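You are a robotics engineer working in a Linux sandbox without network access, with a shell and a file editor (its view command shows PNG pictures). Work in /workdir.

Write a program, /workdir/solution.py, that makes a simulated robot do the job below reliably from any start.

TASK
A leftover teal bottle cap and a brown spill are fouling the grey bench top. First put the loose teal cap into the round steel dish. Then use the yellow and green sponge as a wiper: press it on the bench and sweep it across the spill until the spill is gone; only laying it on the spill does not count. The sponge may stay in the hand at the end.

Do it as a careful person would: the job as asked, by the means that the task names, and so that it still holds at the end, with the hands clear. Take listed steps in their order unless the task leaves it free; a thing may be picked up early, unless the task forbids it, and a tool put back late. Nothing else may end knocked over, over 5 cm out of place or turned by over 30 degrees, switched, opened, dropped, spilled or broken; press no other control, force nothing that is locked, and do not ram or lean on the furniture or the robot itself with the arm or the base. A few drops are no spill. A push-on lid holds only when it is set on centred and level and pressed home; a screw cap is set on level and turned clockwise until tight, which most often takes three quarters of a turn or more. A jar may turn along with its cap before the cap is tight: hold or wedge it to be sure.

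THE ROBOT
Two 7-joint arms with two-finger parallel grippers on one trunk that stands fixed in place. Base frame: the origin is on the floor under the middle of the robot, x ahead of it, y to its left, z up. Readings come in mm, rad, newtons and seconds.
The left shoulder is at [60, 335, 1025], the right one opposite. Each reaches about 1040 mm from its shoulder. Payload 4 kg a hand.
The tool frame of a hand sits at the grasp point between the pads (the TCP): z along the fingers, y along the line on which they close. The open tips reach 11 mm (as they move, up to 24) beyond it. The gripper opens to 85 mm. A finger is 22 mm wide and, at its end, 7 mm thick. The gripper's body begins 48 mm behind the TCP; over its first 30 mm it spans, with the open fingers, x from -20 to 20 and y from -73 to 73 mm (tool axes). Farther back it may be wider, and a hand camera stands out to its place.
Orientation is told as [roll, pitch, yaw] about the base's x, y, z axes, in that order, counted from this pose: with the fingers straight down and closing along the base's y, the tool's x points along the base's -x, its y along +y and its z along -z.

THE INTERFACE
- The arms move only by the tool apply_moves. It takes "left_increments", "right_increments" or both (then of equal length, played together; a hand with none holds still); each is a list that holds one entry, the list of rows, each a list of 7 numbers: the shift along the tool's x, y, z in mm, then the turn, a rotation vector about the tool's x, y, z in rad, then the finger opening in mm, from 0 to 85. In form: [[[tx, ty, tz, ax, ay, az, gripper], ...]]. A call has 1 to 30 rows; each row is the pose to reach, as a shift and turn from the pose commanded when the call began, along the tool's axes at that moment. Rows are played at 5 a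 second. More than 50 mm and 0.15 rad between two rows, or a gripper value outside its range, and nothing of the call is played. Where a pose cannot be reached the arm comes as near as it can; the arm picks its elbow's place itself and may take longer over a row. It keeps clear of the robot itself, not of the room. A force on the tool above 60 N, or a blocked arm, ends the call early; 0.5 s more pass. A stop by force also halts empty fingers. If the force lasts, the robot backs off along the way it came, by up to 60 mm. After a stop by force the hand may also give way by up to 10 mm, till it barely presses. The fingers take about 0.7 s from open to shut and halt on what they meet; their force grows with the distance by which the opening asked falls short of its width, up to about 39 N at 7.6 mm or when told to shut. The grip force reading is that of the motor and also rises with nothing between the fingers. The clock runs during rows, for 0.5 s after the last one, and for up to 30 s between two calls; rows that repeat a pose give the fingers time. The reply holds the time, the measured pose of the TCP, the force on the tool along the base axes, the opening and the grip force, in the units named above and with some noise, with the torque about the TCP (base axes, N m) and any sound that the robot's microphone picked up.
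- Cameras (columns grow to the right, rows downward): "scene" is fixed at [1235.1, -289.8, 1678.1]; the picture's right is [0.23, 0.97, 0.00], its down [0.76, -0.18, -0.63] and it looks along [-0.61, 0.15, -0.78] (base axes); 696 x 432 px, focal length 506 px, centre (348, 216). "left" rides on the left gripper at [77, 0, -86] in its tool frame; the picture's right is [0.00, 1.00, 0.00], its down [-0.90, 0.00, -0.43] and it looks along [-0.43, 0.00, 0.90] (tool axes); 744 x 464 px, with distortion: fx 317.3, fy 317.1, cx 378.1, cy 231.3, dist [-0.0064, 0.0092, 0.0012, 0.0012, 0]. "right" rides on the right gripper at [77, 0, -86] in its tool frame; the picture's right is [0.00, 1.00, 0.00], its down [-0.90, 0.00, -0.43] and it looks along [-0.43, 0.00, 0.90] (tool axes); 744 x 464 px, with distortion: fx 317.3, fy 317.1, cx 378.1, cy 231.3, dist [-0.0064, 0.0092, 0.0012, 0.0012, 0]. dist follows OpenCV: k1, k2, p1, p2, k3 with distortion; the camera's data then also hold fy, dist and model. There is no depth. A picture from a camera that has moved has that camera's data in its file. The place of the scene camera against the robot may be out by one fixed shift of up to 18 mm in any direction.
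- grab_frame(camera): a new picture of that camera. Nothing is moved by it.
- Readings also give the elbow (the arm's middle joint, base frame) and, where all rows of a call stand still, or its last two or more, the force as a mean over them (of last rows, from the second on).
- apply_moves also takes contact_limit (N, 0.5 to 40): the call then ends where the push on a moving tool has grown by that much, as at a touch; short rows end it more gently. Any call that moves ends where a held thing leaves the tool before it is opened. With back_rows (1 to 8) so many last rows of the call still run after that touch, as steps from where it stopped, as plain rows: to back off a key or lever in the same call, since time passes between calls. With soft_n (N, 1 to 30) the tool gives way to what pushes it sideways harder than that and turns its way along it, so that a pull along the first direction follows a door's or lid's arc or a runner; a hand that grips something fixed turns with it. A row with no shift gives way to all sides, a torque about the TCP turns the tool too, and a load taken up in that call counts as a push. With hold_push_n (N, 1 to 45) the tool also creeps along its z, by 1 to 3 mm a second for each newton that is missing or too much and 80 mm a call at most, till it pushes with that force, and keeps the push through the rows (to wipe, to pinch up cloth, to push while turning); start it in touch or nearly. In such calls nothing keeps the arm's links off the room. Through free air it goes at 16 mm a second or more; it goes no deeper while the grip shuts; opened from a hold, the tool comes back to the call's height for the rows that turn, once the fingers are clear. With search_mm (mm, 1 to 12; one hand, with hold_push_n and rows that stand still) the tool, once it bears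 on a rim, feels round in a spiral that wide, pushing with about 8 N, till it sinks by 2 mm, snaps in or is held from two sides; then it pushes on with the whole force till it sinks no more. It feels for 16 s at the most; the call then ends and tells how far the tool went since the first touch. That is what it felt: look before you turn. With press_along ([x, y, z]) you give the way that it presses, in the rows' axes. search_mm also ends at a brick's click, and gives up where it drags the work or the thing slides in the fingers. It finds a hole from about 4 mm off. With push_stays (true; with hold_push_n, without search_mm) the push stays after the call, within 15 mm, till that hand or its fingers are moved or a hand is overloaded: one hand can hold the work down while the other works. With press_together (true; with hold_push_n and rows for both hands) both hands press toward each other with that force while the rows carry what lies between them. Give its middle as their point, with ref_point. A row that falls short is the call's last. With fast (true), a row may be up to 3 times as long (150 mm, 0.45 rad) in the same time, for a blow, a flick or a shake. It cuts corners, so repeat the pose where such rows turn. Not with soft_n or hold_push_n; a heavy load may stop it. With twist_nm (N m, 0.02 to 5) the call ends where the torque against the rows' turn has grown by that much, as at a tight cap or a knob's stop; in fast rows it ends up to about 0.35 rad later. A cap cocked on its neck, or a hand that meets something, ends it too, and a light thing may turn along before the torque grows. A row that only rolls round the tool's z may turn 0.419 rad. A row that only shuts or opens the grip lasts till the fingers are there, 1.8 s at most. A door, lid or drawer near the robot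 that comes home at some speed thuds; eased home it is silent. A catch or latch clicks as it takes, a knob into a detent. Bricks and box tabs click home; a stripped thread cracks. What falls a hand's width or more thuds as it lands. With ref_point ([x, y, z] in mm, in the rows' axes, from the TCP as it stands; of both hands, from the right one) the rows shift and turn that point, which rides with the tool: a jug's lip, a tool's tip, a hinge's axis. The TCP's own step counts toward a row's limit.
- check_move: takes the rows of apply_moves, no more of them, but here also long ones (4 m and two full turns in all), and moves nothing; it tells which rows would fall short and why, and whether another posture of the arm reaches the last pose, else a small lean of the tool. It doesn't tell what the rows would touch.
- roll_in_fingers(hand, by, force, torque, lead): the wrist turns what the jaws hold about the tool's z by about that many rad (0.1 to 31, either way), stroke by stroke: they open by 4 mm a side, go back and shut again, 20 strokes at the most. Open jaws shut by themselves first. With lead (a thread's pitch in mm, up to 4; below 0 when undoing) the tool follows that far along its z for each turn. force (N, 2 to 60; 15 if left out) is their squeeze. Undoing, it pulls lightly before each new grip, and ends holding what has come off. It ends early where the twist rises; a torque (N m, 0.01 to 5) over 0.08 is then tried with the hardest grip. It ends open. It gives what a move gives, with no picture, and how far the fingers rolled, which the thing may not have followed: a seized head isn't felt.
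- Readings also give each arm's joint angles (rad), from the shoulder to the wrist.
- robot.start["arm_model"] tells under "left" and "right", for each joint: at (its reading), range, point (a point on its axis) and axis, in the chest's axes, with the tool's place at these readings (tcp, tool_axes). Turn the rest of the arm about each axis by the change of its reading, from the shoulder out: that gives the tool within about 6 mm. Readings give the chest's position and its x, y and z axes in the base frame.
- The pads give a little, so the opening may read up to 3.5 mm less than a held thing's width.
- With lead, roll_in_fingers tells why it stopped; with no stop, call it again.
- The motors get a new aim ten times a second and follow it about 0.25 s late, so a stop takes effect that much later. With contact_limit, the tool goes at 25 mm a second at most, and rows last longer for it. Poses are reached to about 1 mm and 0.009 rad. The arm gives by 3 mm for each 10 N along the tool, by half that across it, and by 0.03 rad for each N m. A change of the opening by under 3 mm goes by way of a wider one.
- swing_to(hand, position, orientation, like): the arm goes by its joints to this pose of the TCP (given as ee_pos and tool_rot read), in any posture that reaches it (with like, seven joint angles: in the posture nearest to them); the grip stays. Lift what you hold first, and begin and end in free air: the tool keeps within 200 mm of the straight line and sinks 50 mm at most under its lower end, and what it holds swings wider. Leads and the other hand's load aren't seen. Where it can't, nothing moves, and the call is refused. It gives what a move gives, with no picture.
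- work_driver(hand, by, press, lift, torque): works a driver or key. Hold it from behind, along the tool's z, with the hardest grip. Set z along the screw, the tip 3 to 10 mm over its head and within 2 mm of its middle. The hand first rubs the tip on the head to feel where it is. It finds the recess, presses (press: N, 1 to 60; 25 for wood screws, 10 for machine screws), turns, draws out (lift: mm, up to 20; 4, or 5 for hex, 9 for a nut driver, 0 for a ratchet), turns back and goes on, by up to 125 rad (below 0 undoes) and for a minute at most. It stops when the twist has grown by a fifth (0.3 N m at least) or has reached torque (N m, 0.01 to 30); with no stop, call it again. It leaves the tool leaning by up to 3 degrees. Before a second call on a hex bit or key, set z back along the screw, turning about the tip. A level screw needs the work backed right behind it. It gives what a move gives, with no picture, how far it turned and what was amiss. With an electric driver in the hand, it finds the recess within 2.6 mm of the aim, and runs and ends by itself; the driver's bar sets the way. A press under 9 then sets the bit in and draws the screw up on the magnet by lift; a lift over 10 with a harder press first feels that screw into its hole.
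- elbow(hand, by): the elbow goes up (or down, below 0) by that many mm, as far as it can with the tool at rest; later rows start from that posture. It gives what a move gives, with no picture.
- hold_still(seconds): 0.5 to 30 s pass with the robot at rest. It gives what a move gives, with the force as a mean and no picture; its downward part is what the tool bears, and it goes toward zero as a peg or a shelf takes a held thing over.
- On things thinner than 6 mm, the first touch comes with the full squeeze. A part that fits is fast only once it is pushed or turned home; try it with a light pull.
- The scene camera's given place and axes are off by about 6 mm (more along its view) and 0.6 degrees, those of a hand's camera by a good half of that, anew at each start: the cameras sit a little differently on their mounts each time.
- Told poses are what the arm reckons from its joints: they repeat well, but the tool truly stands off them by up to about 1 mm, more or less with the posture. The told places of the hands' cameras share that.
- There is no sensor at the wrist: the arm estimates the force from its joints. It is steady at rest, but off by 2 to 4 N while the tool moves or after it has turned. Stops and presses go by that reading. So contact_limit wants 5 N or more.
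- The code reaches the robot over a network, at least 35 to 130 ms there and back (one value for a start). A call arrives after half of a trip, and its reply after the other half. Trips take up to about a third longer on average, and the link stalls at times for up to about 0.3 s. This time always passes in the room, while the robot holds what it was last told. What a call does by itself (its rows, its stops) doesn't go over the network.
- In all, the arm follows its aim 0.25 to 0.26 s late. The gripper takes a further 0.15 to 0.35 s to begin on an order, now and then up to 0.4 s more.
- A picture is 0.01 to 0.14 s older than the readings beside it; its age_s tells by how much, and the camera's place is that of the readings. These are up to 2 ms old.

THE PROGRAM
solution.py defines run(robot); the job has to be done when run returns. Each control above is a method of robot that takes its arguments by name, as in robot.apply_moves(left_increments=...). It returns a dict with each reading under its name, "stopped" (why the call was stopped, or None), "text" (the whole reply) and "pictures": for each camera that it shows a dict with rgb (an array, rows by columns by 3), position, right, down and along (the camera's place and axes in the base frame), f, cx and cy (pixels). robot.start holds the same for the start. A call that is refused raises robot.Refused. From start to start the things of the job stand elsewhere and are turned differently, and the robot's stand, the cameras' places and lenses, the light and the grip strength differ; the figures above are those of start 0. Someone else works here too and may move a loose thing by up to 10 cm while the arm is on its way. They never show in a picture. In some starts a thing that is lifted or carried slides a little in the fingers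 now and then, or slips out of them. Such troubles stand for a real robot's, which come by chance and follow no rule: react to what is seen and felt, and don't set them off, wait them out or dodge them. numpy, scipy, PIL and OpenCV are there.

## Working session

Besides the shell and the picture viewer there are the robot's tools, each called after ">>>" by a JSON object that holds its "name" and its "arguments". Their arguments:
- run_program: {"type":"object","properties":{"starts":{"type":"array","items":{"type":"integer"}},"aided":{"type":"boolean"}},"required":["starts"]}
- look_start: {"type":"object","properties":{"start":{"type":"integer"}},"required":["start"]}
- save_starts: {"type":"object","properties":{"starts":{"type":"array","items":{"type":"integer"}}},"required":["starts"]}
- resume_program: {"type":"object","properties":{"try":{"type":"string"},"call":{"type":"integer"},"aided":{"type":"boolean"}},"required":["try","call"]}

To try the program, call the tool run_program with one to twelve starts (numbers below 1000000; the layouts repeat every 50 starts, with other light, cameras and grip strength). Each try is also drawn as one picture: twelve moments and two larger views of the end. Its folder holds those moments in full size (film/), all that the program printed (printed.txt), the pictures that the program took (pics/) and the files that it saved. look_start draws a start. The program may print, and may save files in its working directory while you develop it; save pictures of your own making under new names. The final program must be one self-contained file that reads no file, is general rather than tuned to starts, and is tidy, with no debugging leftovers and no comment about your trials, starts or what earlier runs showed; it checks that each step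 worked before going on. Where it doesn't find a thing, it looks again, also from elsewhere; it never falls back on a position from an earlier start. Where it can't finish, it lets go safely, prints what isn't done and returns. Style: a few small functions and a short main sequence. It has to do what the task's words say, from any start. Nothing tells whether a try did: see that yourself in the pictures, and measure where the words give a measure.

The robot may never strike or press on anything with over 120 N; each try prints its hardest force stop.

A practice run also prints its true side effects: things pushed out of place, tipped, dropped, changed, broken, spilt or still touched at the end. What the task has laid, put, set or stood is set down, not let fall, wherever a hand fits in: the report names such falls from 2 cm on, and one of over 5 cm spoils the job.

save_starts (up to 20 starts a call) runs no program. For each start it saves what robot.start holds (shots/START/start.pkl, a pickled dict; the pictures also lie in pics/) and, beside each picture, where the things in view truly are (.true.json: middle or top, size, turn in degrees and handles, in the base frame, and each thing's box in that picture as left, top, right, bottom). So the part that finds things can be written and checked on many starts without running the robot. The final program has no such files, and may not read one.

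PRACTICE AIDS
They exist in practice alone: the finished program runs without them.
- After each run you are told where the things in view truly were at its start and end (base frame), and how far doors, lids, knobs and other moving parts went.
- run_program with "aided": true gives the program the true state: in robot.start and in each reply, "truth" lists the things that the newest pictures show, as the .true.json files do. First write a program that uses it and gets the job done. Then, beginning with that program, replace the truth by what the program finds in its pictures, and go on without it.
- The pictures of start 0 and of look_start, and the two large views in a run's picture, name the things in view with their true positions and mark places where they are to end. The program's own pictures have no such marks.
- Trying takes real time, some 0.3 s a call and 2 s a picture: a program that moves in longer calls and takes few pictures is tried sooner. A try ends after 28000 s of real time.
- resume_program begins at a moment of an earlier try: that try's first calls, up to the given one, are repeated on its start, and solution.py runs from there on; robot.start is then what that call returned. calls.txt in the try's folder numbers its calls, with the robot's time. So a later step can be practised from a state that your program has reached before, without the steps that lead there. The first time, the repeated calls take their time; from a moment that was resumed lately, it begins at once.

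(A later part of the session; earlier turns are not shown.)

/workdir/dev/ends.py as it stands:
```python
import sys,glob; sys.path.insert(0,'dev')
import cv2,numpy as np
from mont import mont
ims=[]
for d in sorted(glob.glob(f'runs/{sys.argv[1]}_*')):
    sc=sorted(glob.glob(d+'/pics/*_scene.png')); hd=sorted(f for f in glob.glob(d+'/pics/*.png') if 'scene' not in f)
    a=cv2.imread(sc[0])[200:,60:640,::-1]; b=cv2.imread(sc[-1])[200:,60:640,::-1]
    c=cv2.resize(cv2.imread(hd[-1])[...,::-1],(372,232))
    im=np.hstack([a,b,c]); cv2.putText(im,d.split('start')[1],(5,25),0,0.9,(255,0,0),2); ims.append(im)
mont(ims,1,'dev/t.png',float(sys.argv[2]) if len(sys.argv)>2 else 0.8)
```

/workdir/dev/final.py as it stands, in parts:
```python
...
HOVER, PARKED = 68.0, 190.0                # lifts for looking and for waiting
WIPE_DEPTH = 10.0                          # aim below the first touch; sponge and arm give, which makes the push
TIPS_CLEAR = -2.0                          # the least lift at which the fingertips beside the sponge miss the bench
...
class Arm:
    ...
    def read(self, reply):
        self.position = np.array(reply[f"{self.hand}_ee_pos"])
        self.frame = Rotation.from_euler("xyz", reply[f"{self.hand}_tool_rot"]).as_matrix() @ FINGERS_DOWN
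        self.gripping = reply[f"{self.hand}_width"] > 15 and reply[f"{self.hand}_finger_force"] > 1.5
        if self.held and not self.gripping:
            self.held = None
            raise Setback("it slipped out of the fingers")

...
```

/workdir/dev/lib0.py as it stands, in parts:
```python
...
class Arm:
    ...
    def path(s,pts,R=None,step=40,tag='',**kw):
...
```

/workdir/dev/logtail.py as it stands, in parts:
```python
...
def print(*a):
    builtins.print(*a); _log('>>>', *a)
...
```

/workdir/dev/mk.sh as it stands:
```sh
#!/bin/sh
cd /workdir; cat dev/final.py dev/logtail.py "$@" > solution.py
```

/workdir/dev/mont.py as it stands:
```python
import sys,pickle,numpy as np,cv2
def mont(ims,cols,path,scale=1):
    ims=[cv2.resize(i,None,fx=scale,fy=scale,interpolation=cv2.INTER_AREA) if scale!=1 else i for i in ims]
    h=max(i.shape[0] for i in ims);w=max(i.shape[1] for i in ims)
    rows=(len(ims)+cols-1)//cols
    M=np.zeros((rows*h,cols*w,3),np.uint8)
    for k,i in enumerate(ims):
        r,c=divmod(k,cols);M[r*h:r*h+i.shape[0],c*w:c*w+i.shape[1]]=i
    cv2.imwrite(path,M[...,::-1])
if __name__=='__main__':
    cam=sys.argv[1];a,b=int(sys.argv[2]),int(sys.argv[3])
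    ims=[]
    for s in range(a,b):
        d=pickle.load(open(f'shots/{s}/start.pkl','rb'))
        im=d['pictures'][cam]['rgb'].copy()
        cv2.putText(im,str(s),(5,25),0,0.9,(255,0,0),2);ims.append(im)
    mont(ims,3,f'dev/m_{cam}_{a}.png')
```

View /workdir/dev/t.png

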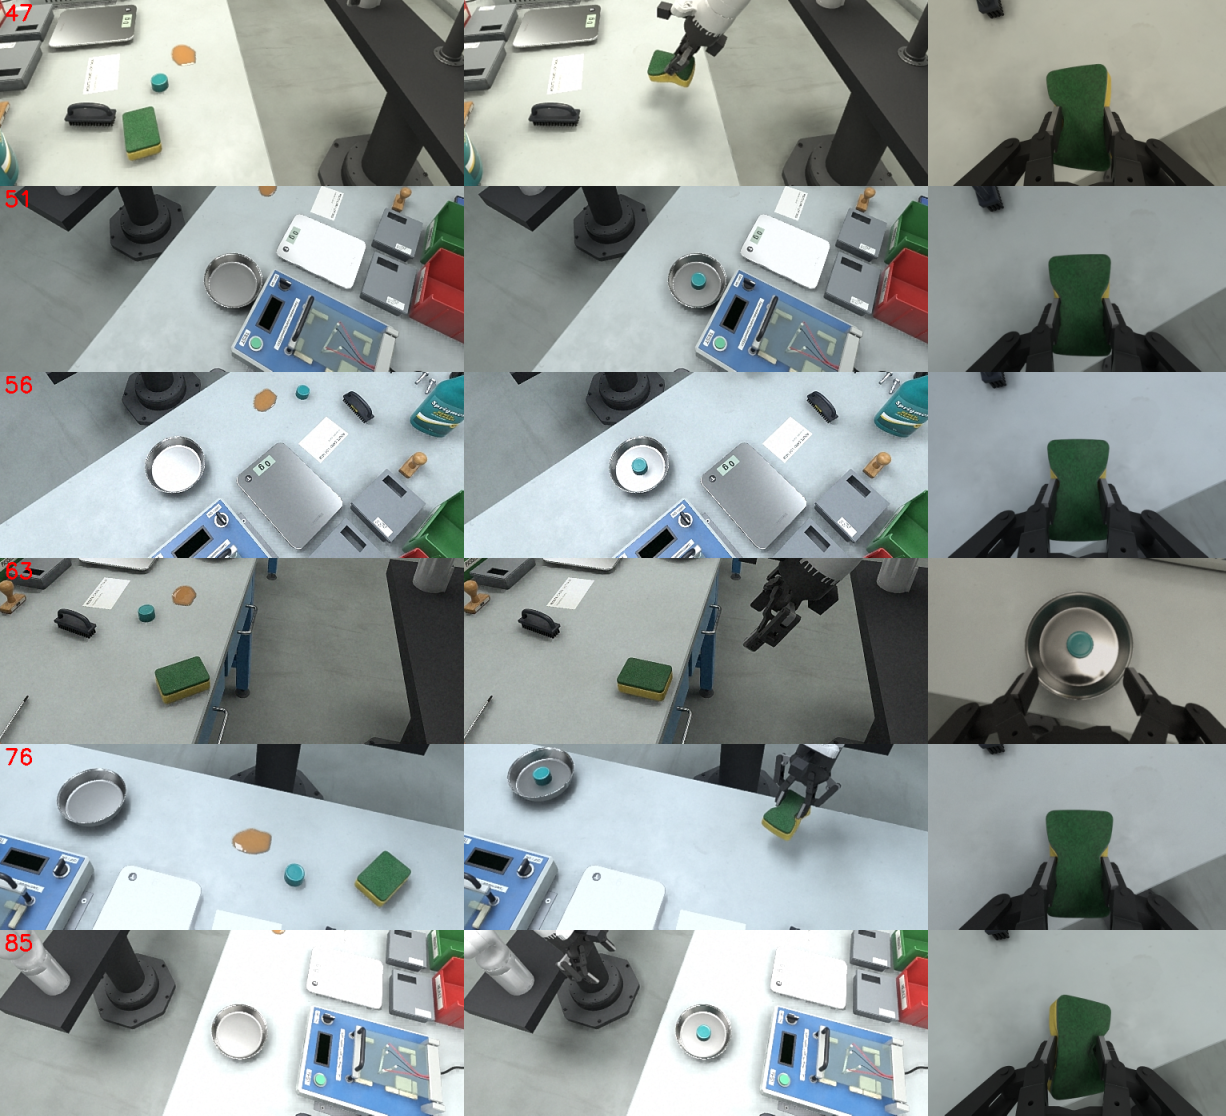

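```bash
cd /workdir && python - <<'EOF'
p='dev/final.py'
s=open(p).read()
s=s.replace("# aim below the first touch; sponge and arm give, which makes the push","# how far past the first touch the sponge is pressed")
open(p,'w').write(s)
EOF
cp dev/final.py solution.py; sed -n 14,40p solution.py; sed -n '/^def sweep/,/^def wipe_spill/p' solution.py; awk 'length>120{print FILENAME": "FNR}' solution.py; ls runs | sed 's/.*start//' | sort -n | uniq | tr '\n' ' '
```

```text
SHOULDER = {"left": np.array([60.0, 335.0, 1025.0]), "right": np.array([60.0, -335.0, 1025.0])}
ARM_REACH = 718.0                          # shoulder to wrist, the elbow still a little bent
HAND_LENGTH = 309.5                        # wrist to TCP
FINGERS_DOWN = np.diag([-1.0, 1.0, -1.0])  # the tool's axes when its orientation reads zero
UP = np.array([0.0, 0.0, 1.0])
LEANS = np.radians(np.arange(30, 49))
ROLLS = np.radians(np.arange(-28, 29, 2))

BENCH = 860.0                              # nominal height of the bench top
CAP_HEIGHT, SPONGE_HEIGHT = 24.0, 32.0
DISH_RIM = (72.0, 42.0)                    # radius and height
DISH_FLOOR = (66.0, 2.0)
CAP_CARRY = 56.0                           # the lift over the bench that just clears the dish's rim
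HOVER, PARKED = 68.0, 190.0                # lifts for looking and for waiting
WIPE_DEPTH = 10.0                          # how far past the first touch the sponge is pressed
TIPS_CLEAR = -2.0                          # the least lift at which the fingertips beside the sponge miss the bench
ATTEMPTS = 20

CELL = 1.5                                 # pictures are redrawn as maps with cells of this size
GRID = np.stack(np.meshgrid(np.arange(420, 1200, CELL), np.arange(-800, 800, CELL), indexing="ij"), -1)

Thing = namedtuple("Thing", "xy heading width", defaults=(0.0, 0.0))
Grasp = namedtuple("Grasp", "xy azimuth lean roll")


class Setback(Exception):
def sweep(arm, centre, axes, points, dish, margin):
    """Press the sponge down beside the points and sweep it sideways over them and back, in overlapping lanes."""
    def over(*place):
        return centre._replace(xy=clear_of_dish(np.array(place), axes @ dish.xy, margin) @ axes)

    (near, end), (far, begin) = (points @ axes.T).min(0), (points @ axes.T).max(0)
    inset = min(20.0, (far - near) / 2)
    lanes = np.linspace(near + inset, far - inset, 2 + int((far - near - 2 * inset) / 38))
    stroke = np.arange(begin + 45, end - 28, -12.0)
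    for lane in lanes:
        arm.move(*pose(over(lane, stroke[0]), HOVER))
        arm.touch_down(over(lane, stroke[0]), 40, 28)
        lift = max(arm.position[2] - pose(centre)[0][2] - WIPE_DEPTH, TIPS_CLEAR)
        arm.play([pose(over(lane, side), lift) for side in [stroke[0], *stroke, *stroke[-2::-1]]])
        arm.rise(HOVER)


def wipe_spill(arms, points, dish):
0 1 2 3 4 5 7 8 9 10 11 14 15 16 18 20 21 23 24 25 27 28 30 33 34 35 36 37 38 39 40 41 42 43 44 45 46 47 48 49 51 52 53 54 55 56 57 58 59 60 61 62 63 64 65 66 67 68 69 70 71 72 73 74 75 76 77 78 79 80 81 82 83 84 85 86 87 88 89 119 120 135 150 203 213 226 
```

>>> {"name": "run_program", "arguments": {"starts": [100,101,106,112,114,117,122,129,132,137,147,185]}}

```text
start 100: the program ran to its end; ended at 99 s after 60 calls; force stops 0; side effects: none; picture: runs/023_start100/film.png
truly, at the start (base frame, mm): lid middle [810.0, 50.0, 872.0], turned -90.0 degrees; steel parts dish middle [823.0, -390.0, 881.0], turned -99.0 degrees; sponge middle [678.0, 58.0, 876.0]
truly, at the end (base frame, mm): lid middle [824.0, -390.0, 886.0], turned -122.0 degrees; steel parts dish middle [823.0, -390.0, 881.0], turned -99.0 degrees; sponge middle [703.0, 86.0, 930.0]; antistatic brush middle [950.0, 130.0, 889.0], turned -10.0 degrees; route card middle [950.0, -15.0, 860.0], turned -87.0 degrees; left bench drawer middle [712.0, 220.0, 693.0], slid to 0.0 (shut 0.0, open 220.0); middle bench drawer middle [712.0, -160.0, 693.0], slid to 0.0 (shut 0.0, open 220.0); bench scale tare button middle [904.0, -255.0, 879.0], slid to -0.0 (shut 0.0, open 2.0); bench scale middle [990.0, -200.0, 869.0], turned -90.0 degrees
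truly, parts that move: bench scale tare button slides from 0 (shut) to 2 (open) mm: -0 at the start, -0 to -0 on the way, -0 at the end; middle bench drawer slides from 0 (shut) to 220 (open) mm: 0 at the start, 0 to 0 on the way, 0 at the end; left bench drawer slides from 0 (shut) to 220 (open) mm: 0 at the start, 0 to 0 on the way, 0 at the end; tester power switch turns from 0 (shut) to 90 (open) degrees: 0 at the start, 0 to 0 on the way, 0 at the end; green test button slides from 0 (shut) to 4 (open) mm: -0 at the start, -0 to -0 on the way, -0 at the end; sprung test probes slides from 0 (shut) to 5 (open) mm: -0 at the start, -0 to -0 on the way, -0 at the end; tester lid turns from 0 (shut) to 100 (open) degrees: 0 at the start, 0 to 0 on the way, 0 at the end
Done: the cap lies in the dish and the spill is gone.

start 101: the program ran to its end; ended at 110 s after 61 calls; force stops 0; side effects: none; picture: runs/023_start101/film.png
truly, at the start (base frame, mm): lid middle [810.0, 50.0, 872.0], turned -90.0 degrees; steel parts dish middle [823.0, -417.0, 881.0], turned -44.0 degrees; sponge middle [780.0, 236.0, 876.0]
truly, at the end (base frame, mm): lid middle [826.0, -417.0, 886.0], turned -123.0 degrees; steel parts dish middle [823.0, -417.0, 881.0], turned -44.0 degrees; sponge middle [708.0, 85.0, 931.0]; antistatic brush middle [950.0, 130.0, 889.0], turned -10.0 degrees; route card middle [950.0, -15.0, 860.0], turned -87.0 degrees; left bench drawer middle [712.0, 220.0, 693.0], slid to 0.0 (shut 0.0, open 220.0); middle bench drawer middle [712.0, -160.0, 693.0], slid to 0.0 (shut 0.0, open 220.0); bench scale tare button middle [904.0, -255.0, 879.0], slid to -0.0 (shut 0.0, open 2.0); cross screwdriver middle [920.0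, 420.0, 875.0], turned -80.0 degrees; bench scale middle [990.0, -200.0, 869.0], turned -90.0 degrees; bolt middle [1010.0, 375.0, 869.0], turned -90.0 degrees
truly, parts that move: bench scale tare button slides from 0 (shut) to 2 (open) mm: -0 at the start, -0 to -0 on the way, -0 at the end; middle bench drawer slides from 0 (shut) to 220 (open) mm: 0 at the start, 0 to 0 on the way, 0 at the end; left bench drawer slides from 0 (shut) to 220 (open) mm: 0 at the start, 0 to 0 on the way, 0 at the end; tester power switch turns from 0 (shut) to 90 (open) degrees: 0 at the start, 0 to 0 on the way, 0 at the end; green test button slides from 0 (shut) to 4 (open) mm: -0 at the start, -0 to -0 on the way, -0 at the end
Done: the cap lies in the dish and the spill is gone.

start 106: the program ran to its end; ended at 133 s after 77 calls; force stops 0; side effects: none; picture: runs/023_start106/film.png
truly, at the start (base frame, mm): lid middle [860.0, 100.0, 872.0], turned -90.0 degrees; steel parts dish middle [811.0, -325.0, 881.0], turned -27.0 degrees; sponge middle [823.0, 314.0, 876.0]
truly, at the end (base frame, mm): lid middle [810.0, -327.0, 886.0], turned -118.0 degrees; steel parts dish middle [811.0, -325.0, 881.0], turned -27.0 degrees; sponge middle [826.0, 313.0, 876.0]
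truly, parts that move: bench scale tare button slides from 0 (shut) to 2 (open) mm: -0 at the start, -0 to -0 on the way, -0 at the end; middle bench drawer slides from 0 (shut) to 220 (open) mm: 0 at the start, 0 to 0 on the way, 0 at the end; left bench drawer slides from 0 (shut) to 220 (open) mm: 0 at the start, 0 to 0 on the way, 0 at the end; tester power switch turns from 0 (shut) to 90 (open) degrees: 0 at the start, 0 to 0 on the way, 0 at the end; green test button slides from 0 (shut) to 4 (open) mm: -0 at the start, -0 to -0 on the way, -0 at the end; sprung test probes slides from 0 (shut) to 5 (open) mm: -0 at the start, -0 to -0 on the way, -0 at the end; tester lid turns from 0 (shut) to 100 (open) degrees: 0 at the start, 0 to 0 on the way, 0 at the end
Done: the cap lies in the dish and the spill is gone.

start 112: the program ran to its end; ended at 137 s after 81 calls; force stops 0; side effects: none; picture: runs/023_start112/film.png
truly, at the start (base frame, mm): lid middle [810.0, 50.0, 872.0], turned -90.0 degrees; steel parts dish middle [771.0, -354.0, 881.0], turned 178.0 degrees; sponge middle [664.0, 86.0, 876.0]
truly, at the end (base frame, mm): lid middle [771.0, -345.0, 894.0], turned 106.0 degrees; steel parts dish middle [771.0, -354.0, 881.0], turned 178.0 degrees; sponge middle [705.0, 84.0, 931.0]; antistatic brush middle [950.0, 130.0, 889.0], turned -10.0 degrees; route card middle [950.0, -15.0, 860.0], turned -87.0 degrees; left bench drawer middle [712.0, 220.0, 693.0], slid to 0.0 (shut 0.0, open 220.0); middle bench drawer middle [712.0, -160.0, 693.0], slid to 0.0 (shut 0.0, open 220.0); bench scale tare button middle [904.0, -255.0, 879.0], slid to -0.0 (shut 0.0, open 2.0); cross screwdriver middle [920.0,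 420.0, 875.0], turned -80.0 degrees; bench scale middle [990.0, -200.0, 869.0], turned -90.0 degrees; bolt middle [1010.0, 375.0, 869.0], turned -90.0 degrees
truly, parts that move: left bench drawer slides from 0 (shut) to 220 (open) mm: 0 at the start, 0 to 0 on the way, 0 at the end; middle bench drawer slides from 0 (shut) to 220 (open) mm: 0 at the start, 0 to 0 on the way, 0 at the end; bench scale tare button slides from 0 (shut) to 2 (open) mm: -0 at the start, -0 to -0 on the way, -0 at the end; tester power switch turns from 0 (shut) to 90 (open) degrees: 0 at the start, 0 to 0 on the way, 0 at the end; tester lid turns from 0 (shut) to 100 (open) degrees: 0 at the start, 0 to 0 on the way, 0 at the end
Setback in put_cap_in_dish: it slipped out of the fingers
Done: the cap lies in the dish and the spill is gone.

start 114: the program ran to its end; ended at 108 s after 60 calls; force stops 0; side effects: none; picture: runs/023_start114/film.png
truly, at the start (base frame, mm): lid middle [810.0, 100.0, 872.0], turned -90.0 degrees; steel parts dish middle [761.0, -447.0, 881.0], turned -173.0 degrees; sponge middle [685.0, 167.0, 876.0]
truly, at the end (base frame, mm): lid middle [761.0, -446.0, 886.0], turned -129.0 degrees; steel parts dish middle [761.0, -447.0, 881.0], turned -173.0 degrees; sponge middle [698.0, 133.0, 933.0]; antistatic brush middle [950.0, 180.0, 889.0], turned -10.0 degrees; left bench drawer middle [712.0, 270.0, 693.0], slid to 0.0 (shut 0.0, open 220.0); route card middle [950.0, 35.0, 860.0], turned -87.0 degrees; middle bench drawer middle [712.0, -110.0, 693.0], slid to 0.0 (shut 0.0, open 220.0); bench scale tare button middle [904.0, -205.0, 879.0], slid to -0.0 (shut 0.0, open 2.0); cross screwdriver middle [920.0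, 470.0, 875.0], turned -80.0 degrees; bench scale middle [990.0, -150.0, 869.0], turned -90.0 degrees; bolt middle [1010.0, 425.0, 869.0], turned -90.0 degrees
truly, parts that move: left bench drawer slides from 0 (shut) to 220 (open) mm: 0 at the start, 0 to 0 on the way, 0 at the end; middle bench drawer slides from 0 (shut) to 220 (open) mm: 0 at the start, 0 to 0 on the way, 0 at the end; bench scale tare button slides from 0 (shut) to 2 (open) mm: -0 at the start, -0 to -0 on the way, -0 at the end; green test button slides from 0 (shut) to 4 (open) mm: -0 at the start, -0 to -0 on the way, -0 at the end; tester power switch turns from 0 (shut) to 90 (open) degrees: 0 at the start, 0 to 0 on the way, 0 at the end; sprung test probes slides from 0 (shut) to 5 (open) mm: -0 at the start, -0 to -0 on the way, -0 at the end; tester lid turns from 0 (shut) to 100 (open) degrees: 0 at the start, 0 to 0 on the way, 0 at the end
Done: the cap lies in the dish and the spill is gone.

start 117: the program ran to its end; ended at 136 s after 81 calls; force stops 0; side effects: none; picture: runs/023_start117/film.png
truly, at the start (base frame, mm): lid middle [810.0, 100.0, 872.0], turned -90.0 degrees; steel parts dish middle [771.0, -257.0, 881.0], turned -174.0 degrees; sponge middle [848.0, 292.0, 876.0]
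truly, at the end (base frame, mm): lid middle [771.0, -256.0, 886.0], turned -110.0 degrees; steel parts dish middle [771.0, -257.0, 881.0], turned -174.0 degrees; sponge middle [694.0, 132.0, 931.0]; antistatic brush middle [950.0, 180.0, 889.0], turned -10.0 degrees; left bench drawer middle [712.0, 270.0, 693.0], slid to 0.0 (shut 0.0, open 220.0); route card middle [950.0, 35.0, 860.0], turned -87.0 degrees; middle bench drawer middle [712.0, -110.0, 693.0], slid to 0.0 (shut 0.0, open 220.0); bench scale tare button middle [904.0, -205.0, 879.0], slid to -0.0 (shut 0.0, open 2.0); cross screwdriver middle [920.0, 470.0, 875.0], turned -80.0 degrees; bench scale middle [990.0, -150.0, 869.0], turned -90.0 degrees; bolt middle [1010.0, 425.0, 869.0], turned -90.0 degrees
truly, parts that move: left bench drawer slides from 0 (shut) to 220 (open) mm: 0 at the start, 0 to 0 on the way, 0 at the end; middle bench drawer slides from 0 (shut) to 220 (open) mm: 0 at the start, 0 to 0 on the way, 0 at the end; bench scale tare button slides from 0 (shut) to 2 (open) mm: -0 at the start, -0 to -0 on the way, -0 at the end; tester power switch turns from 0 (shut) to 90 (open) degrees: 0 at the start, 0 to 0 on the way, 0 at the end; sprung test probes slides from 0 (shut) to 5 (open) mm: -0 at the start, -0 to -0 on the way, -0 at the end; tester lid turns from 0 (shut) to 100 (open) degrees: 0 at the start, 0 to 0 on the way, 0 at the end
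Setback in put_cap_in_dish: it slipped out of the fingers
Done: the cap lies in the dish and the spill is gone.

start 122: the program ran to its end; ended at 100 s after 56 calls; force stops 0; side effects: none; picture: runs/023_start122/film.png
truly, at the start (base frame, mm): lid middle [810.0, 50.0, 872.0], turned -90.0 degrees; steel parts dish middle [793.0, -416.0, 881.0], turned -138.0 degrees; sponge middle [778.0, 306.0, 876.0]
truly, at the end (base frame, mm): lid middle [794.0, -408.0, 886.0], turned -123.0 degrees; steel parts dish middle [793.0, -416.0, 881.0], turned -138.0 degrees; sponge middle [705.0, 88.0, 933.0]; antistatic brush middle [950.0, 130.0, 889.0], turned -10.0 degrees; route card middle [950.0, -15.0, 860.0], turned -87.0 degrees; left bench drawer middle [712.0, 220.0, 693.0], slid to 0.0 (shut 0.0, open 220.0); middle bench drawer middle [712.0, -160.0, 693.0], slid to 0.0 (shut 0.0, open 220.0); bench scale tare button middle [904.0, -255.0, 879.0], slid to -0.0 (shut 0.0, open 2.0); cross screwdriver middle [920.0, 420.0, 875.0], turned -80.0 degrees; bench scale middle [990.0, -200.0, 869.0], turned -90.0 degrees; bolt middle [1010.0, 375.0, 869.0], turned -90.0 degrees
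truly, parts that move: left bench drawer slides from 0 (shut) to 220 (open) mm: 0 at the start, 0 to 0 on the way, 0 at the end; middle bench drawer slides from 0 (shut) to 220 (open) mm: 0 at the start, 0 to 0 on the way, 0 at the end; bench scale tare button slides from 0 (shut) to 2 (open) mm: -0 at the start, -0 to -0 on the way, -0 at the end; tester power switch turns from 0 (shut) to 90 (open) degrees: 0 at the start, 0 to 0 on the way, 0 at the end; green test button slides from 0 (shut) to 4 (open) mm: -0 at the start, -0 to -0 on the way, -0 at the end; sprung test probes slides from 0 (shut) to 5 (open) mm: -0 at the start, -0 to -0 on the way, -0 at the end; tester lid turns from 0 (shut) to 100 (open) degrees: 0 at the start, 0 to 0 on the way, 0 at the end
Done: the cap lies in the dish and the spill is gone.

start 129: the program ran to its end; ended at 115 s after 65 calls; force stops 0; side effects: none; picture: runs/023_start129/film.png
truly, at the start (base frame, mm): lid middle [810.0, 50.0, 872.0], turned -90.0 degrees; steel parts dish middle [756.0, -392.0, 881.0], turned -74.0 degrees; sponge middle [823.0, 221.0, 876.0]
truly, at the end (base frame, mm): lid middle [755.0, -388.0, 886.0], turned -124.0 degrees; steel parts dish middle [756.0, -392.0, 881.0], turned -74.0 degrees; sponge middle [704.0, 87.0, 932.0]; antistatic brush middle [950.0, 130.0, 889.0], turned -10.0 degrees; route card middle [950.0, -15.0, 860.0], turned -87.0 degrees; left bench drawer middle [712.0, 220.0, 693.0], slid to 0.0 (shut 0.0, open 220.0); middle bench drawer middle [712.0, -160.0, 693.0], slid to 0.0 (shut 0.0, open 220.0); bench scale tare button middle [904.0, -255.0, 879.0], slid to -0.0 (shut 0.0, open 2.0); cross screwdriver middle [920.0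, 420.0, 875.0], turned -80.0 degrees; bench scale middle [990.0, -200.0, 869.0], turned -90.0 degrees; bolt middle [1010.0, 375.0, 869.0], turned -90.0 degrees
truly, parts that move: left bench drawer slides from 0 (shut) to 220 (open) mm: 0 at the start, 0 to 0 on the way, 0 at the end; middle bench drawer slides from 0 (shut) to 220 (open) mm: 0 at the start, 0 to 0 on the way, 0 at the end; bench scale tare button slides from 0 (shut) to 2 (open) mm: -0 at the start, -0 to -0 on the way, -0 at the end; tester power switch turns from 0 (shut) to 90 (open) degrees: 0 at the start, 0 to 0 on the way, 0 at the end; tester lid turns from 0 (shut) to 100 (open) degrees: 0 at the start, 0 to 0 on the way, 0 at the end
Done: the cap lies in the dish and the spill is gone.

start 132: the program ran to its end; ended at 99 s after 56 calls; force stops 0; side effects: none; picture: runs/023_start132/film.png
truly, at the start (base frame, mm): lid middle [860.0, 100.0, 872.0], turned -90.0 degrees; steel parts dish middle [756.0, -332.0, 881.0], turned -150.0 degrees; sponge middle [703.0, 308.0, 876.0]
truly, at the end (base frame, mm): lid middle [758.0, -332.0, 886.0], turned -119.0 degrees; steel parts dish middle [756.0, -332.0, 881.0], turned -150.0 degrees; sponge middle [747.0, 135.0, 932.0]; antistatic brush middle [1000.0, 180.0, 889.0], turned -10.0 degrees; left bench drawer middle [762.0, 270.0, 693.0], slid to 0.0 (shut 0.0, open 220.0); route card middle [1000.0, 35.0, 860.0], turned -87.0 degrees; middle bench drawer middle [762.0, -110.0, 693.0], slid to 0.0 (shut 0.0, open 220.0); bench scale tare button middle [954.0, -205.0, 879.0], slid to -0.0 (shut 0.0, open 2.0); bench scale middle [1040.0, -150.0, 869.0], turned -90.0 degrees
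truly, parts that move: bench scale tare button slides from 0 (shut) to 2 (open) mm: -0 at the start, -0 to -0 on the way, -0 at the end; middle bench drawer slides from 0 (shut) to 220 (open) mm: 0 at the start, 0 to 0 on the way, 0 at the end; left bench drawer slides from 0 (shut) to 220 (open) mm: 0 at the start, 0 to 0 on the way, 0 at the end; tester power switch turns from 0 (shut) to 90 (open) degrees: 0 at the start, 0 to 0 on the way, 0 at the end; green test button slides from 0 (shut) to 4 (open) mm: -0 at the start, -0 to -0 on the way, -0 at the end; sprung test probes slides from 0 (shut) to 5 (open) mm: -0 at the start, -0 to -0 on the way, -0 at the end; tester lid turns from 0 (shut) to 100 (open) degrees: 0 at the start, 0 to 0 on the way, 0 at the end
Done: the cap lies in the dish and the spill is gone.

start 137: the program ran to its end; ended at 99 s after 54 calls; force stops 0; side effects: none; picture: runs/023_start137/film.png
truly, at the start (base frame, mm): lid middle [810.0, 150.0, 872.0], turned -90.0 degrees; steel parts dish middle [742.0, -131.0, 881.0], turned 121.0 degrees; sponge middle [820.0, 282.0, 876.0]
truly, at the end (base frame, mm): lid middle [748.0, -131.0, 886.0], turned -106.0 degrees; steel parts dish middle [742.0, -131.0, 881.0], turned 121.0 degrees; sponge middle [688.0, 180.0, 931.0]; antistatic brush middle [950.0, 230.0, 889.0], turned -10.0 degrees; left bench drawer middle [712.0, 320.0, 693.0], slid to 0.0 (shut 0.0, open 220.0); route card middle [950.0, 85.0, 860.0], turned -87.0 degrees; middle bench drawer middle [712.0, -60.0, 693.0], slid to 0.0 (shut 0.0, open 220.0); bench scale tare button middle [904.0, -155.0, 879.0], slid to -0.0 (shut 0.0, open 2.0); bench scale middle [990.0, -100.0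, 869.0], turned -90.0 degrees
truly, parts that move: bench scale tare button slides from 0 (shut) to 2 (open) mm: -0 at the start, -0 to -0 on the way, -0 at the end; middle bench drawer slides from 0 (shut) to 220 (open) mm: 0 at the start, 0 to 0 on the way, 0 at the end; left bench drawer slides from 0 (shut) to 220 (open) mm: 0 at the start, 0 to 0 on the way, 0 at the end; tester power switch turns from 0 (shut) to 90 (open) degrees: 0 at the start, 0 to 0 on the way, 0 at the end; green test button slides from 0 (shut) to 4 (open) mm: -0 at the start, -0 to -0 on the way, -0 at the end; sprung test probes slides from 0 (shut) to 5 (open) mm: -0 at the start, -0 to -0 on the way, -0 at the end; tester lid turns from 0 (shut) to 100 (open) degrees: 0 at the start, 0 to 0 on the way, 0 at the end
Done: the cap lies in the dish and the spill is gone.

start 147: the program ran to its end; ended at 106 s after 60 calls; force stops 0; side effects: none; picture: runs/023_start147/film.png
truly, at the start (base frame, mm): lid middle [810.0, 100.0, 872.0], turned -90.0 degrees; steel parts dish middle [784.0, -441.0, 881.0], turned 78.0 degrees; sponge middle [844.0, 235.0, 876.0]
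truly, at the end (base frame, mm): lid middle [786.0, -434.0, 886.0], turned -128.0 degrees; steel parts dish middle [784.0, -441.0, 881.0], turned 78.0 degrees; sponge middle [702.0, 133.0, 930.0]; antistatic brush middle [950.0, 180.0, 889.0], turned -10.0 degrees; left bench drawer middle [712.0, 270.0, 693.0], slid to 0.0 (shut 0.0, open 220.0); route card middle [950.0, 35.0, 860.0], turned -87.0 degrees; middle bench drawer middle [712.0, -110.0, 693.0], slid to 0.0 (shut 0.0, open 220.0); bench scale tare button middle [904.0, -205.0, 879.0], slid to -0.0 (shut 0.0, open 2.0); bench scale middle [990.0, -150.0, 869.0], turned -90.0 degrees; bench cleaner bottle middle [1101.0, 272.0, 984.0], turned -63.0 degrees
truly, parts that move: bench scale tare button slides from 0 (shut) to 2 (open) mm: -0 at the start, -0 to -0 on the way, -0 at the end; middle bench drawer slides from 0 (shut) to 220 (open) mm: 0 at the start, 0 to 0 on the way, 0 at the end; left bench drawer slides from 0 (shut) to 220 (open) mm: 0 at the start, 0 to 0 on the way, 0 at the end; green test button slides from 0 (shut) to 4 (open) mm: -0 at the start, -0 to -0 on the way, -0 at the end; tester power switch turns from 0 (shut) to 90 (open) degrees: 0 at the start, 0 to 0 on the way, 0 at the end; sprung test probes slides from 0 (shut) to 5 (open) mm: -0 at the start, -0 to -0 on the way, -0 at the end; tester lid turns from 0 (shut) to 100 (open) degrees: 0 at the start, 0 to 0 on the way, 0 at the end
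Done: the cap lies in the dish and the spill is gone.

start 185: the program ran to its end; ended at 104 s after 58 calls; force stops 0; side effects: none; picture: runs/023_start185/film.png
truly, at the start (base frame, mm): lid middle [810.0, 150.0, 872.0], turned -90.0 degrees; steel parts dish middle [727.0, -364.0, 881.0], turned 32.0 degrees; sponge middle [836.0, 323.0, 876.0]
truly, at the end (base frame, mm): lid middle [730.0, -369.0, 886.0], turned -126.0 degrees; steel parts dish middle [727.0, -364.0, 881.0], turned 32.0 degrees; sponge middle [691.0, 177.0, 928.0]; antistatic brush middle [950.0, 230.0, 889.0], turned -10.0 degrees; left bench drawer middle [712.0, 320.0, 693.0], slid to 0.0 (shut 0.0, open 220.0); route card middle [950.0, 85.0, 860.0], turned -87.0 degrees; middle bench drawer middle [712.0, -60.0, 693.0], slid to 0.0 (shut 0.0, open 220.0); bench scale tare button middle [904.0, -155.0, 879.0], slid to -0.0 (shut 0.0, open 2.0); cross screwdriver middle [920.0, 520.0, 875.0], turned -80.0 degrees; bench scale middle [990.0, -100.0, 869.0], turned -90.0 degrees
truly, parts that move: bench scale tare button slides from 0 (shut) to 2 (open) mm: -0 at the start, -0 to -0 on the way, -0 at the end; middle bench drawer slides from 0 (shut) to 220 (open) mm: 0 at the start, 0 to 0 on the way, 0 at the end; left bench drawer slides from 0 (shut) to 220 (open) mm: 0 at the start, 0 to 0 on the way, 0 at the end; tester power switch turns from 0 (shut) to 90 (open) degrees: 0 at the start, 0 to 0 on the way, 0 at the end
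Done: the cap lies in the dish and the spill is gone.
```

```bash
cd /workdir && python dev/ends.py 023 0.7 && python - <<'EOF'
import sys; sys.path.insert(0,'dev')
import cv2, glob
from mont import mont
a=sorted(glob.glob('runs/023_start112/pics/*_right.png')); print(a)
b=sorted(glob.glob('runs/023_start106/pics/*_scene.png')); print(b)
fs=a[-5:]+[b[-3]]
mont([cv2.resize(cv2.imread(f)[...,::-1],(744,464)) for f in fs],3,'dev/t2.png',0.6)
EOF
```

```text
['runs/023_start112/pics/000_right.png', 'runs/023_start112/pics/009_right.png', 'runs/023_start112/pics/012_right.png', 'runs/023_start112/pics/029_right.png', 'runs/023_start112/pics/031_right.png', 'runs/023_start112/pics/040_right.png', 'runs/023_start112/pics/042_right.png', 'runs/023_start112/pics/050_right.png', 'runs/023_start112/pics/051_right.png']
['runs/023_start106/pics/000_scene.png', 'runs/023_start106/pics/005_scene.png', 'runs/023_start106/pics/006_scene.png', 'runs/023_start106/pics/007_scene.png', 'runs/023_start106/pics/036_scene.png', 'runs/023_start106/pics/045_scene.png', 'runs/023_start106/pics/075_scene.png', 'runs/023_start106/pics/084_scene.png', 'runs/023_start106/pics/087_scene.png']
```

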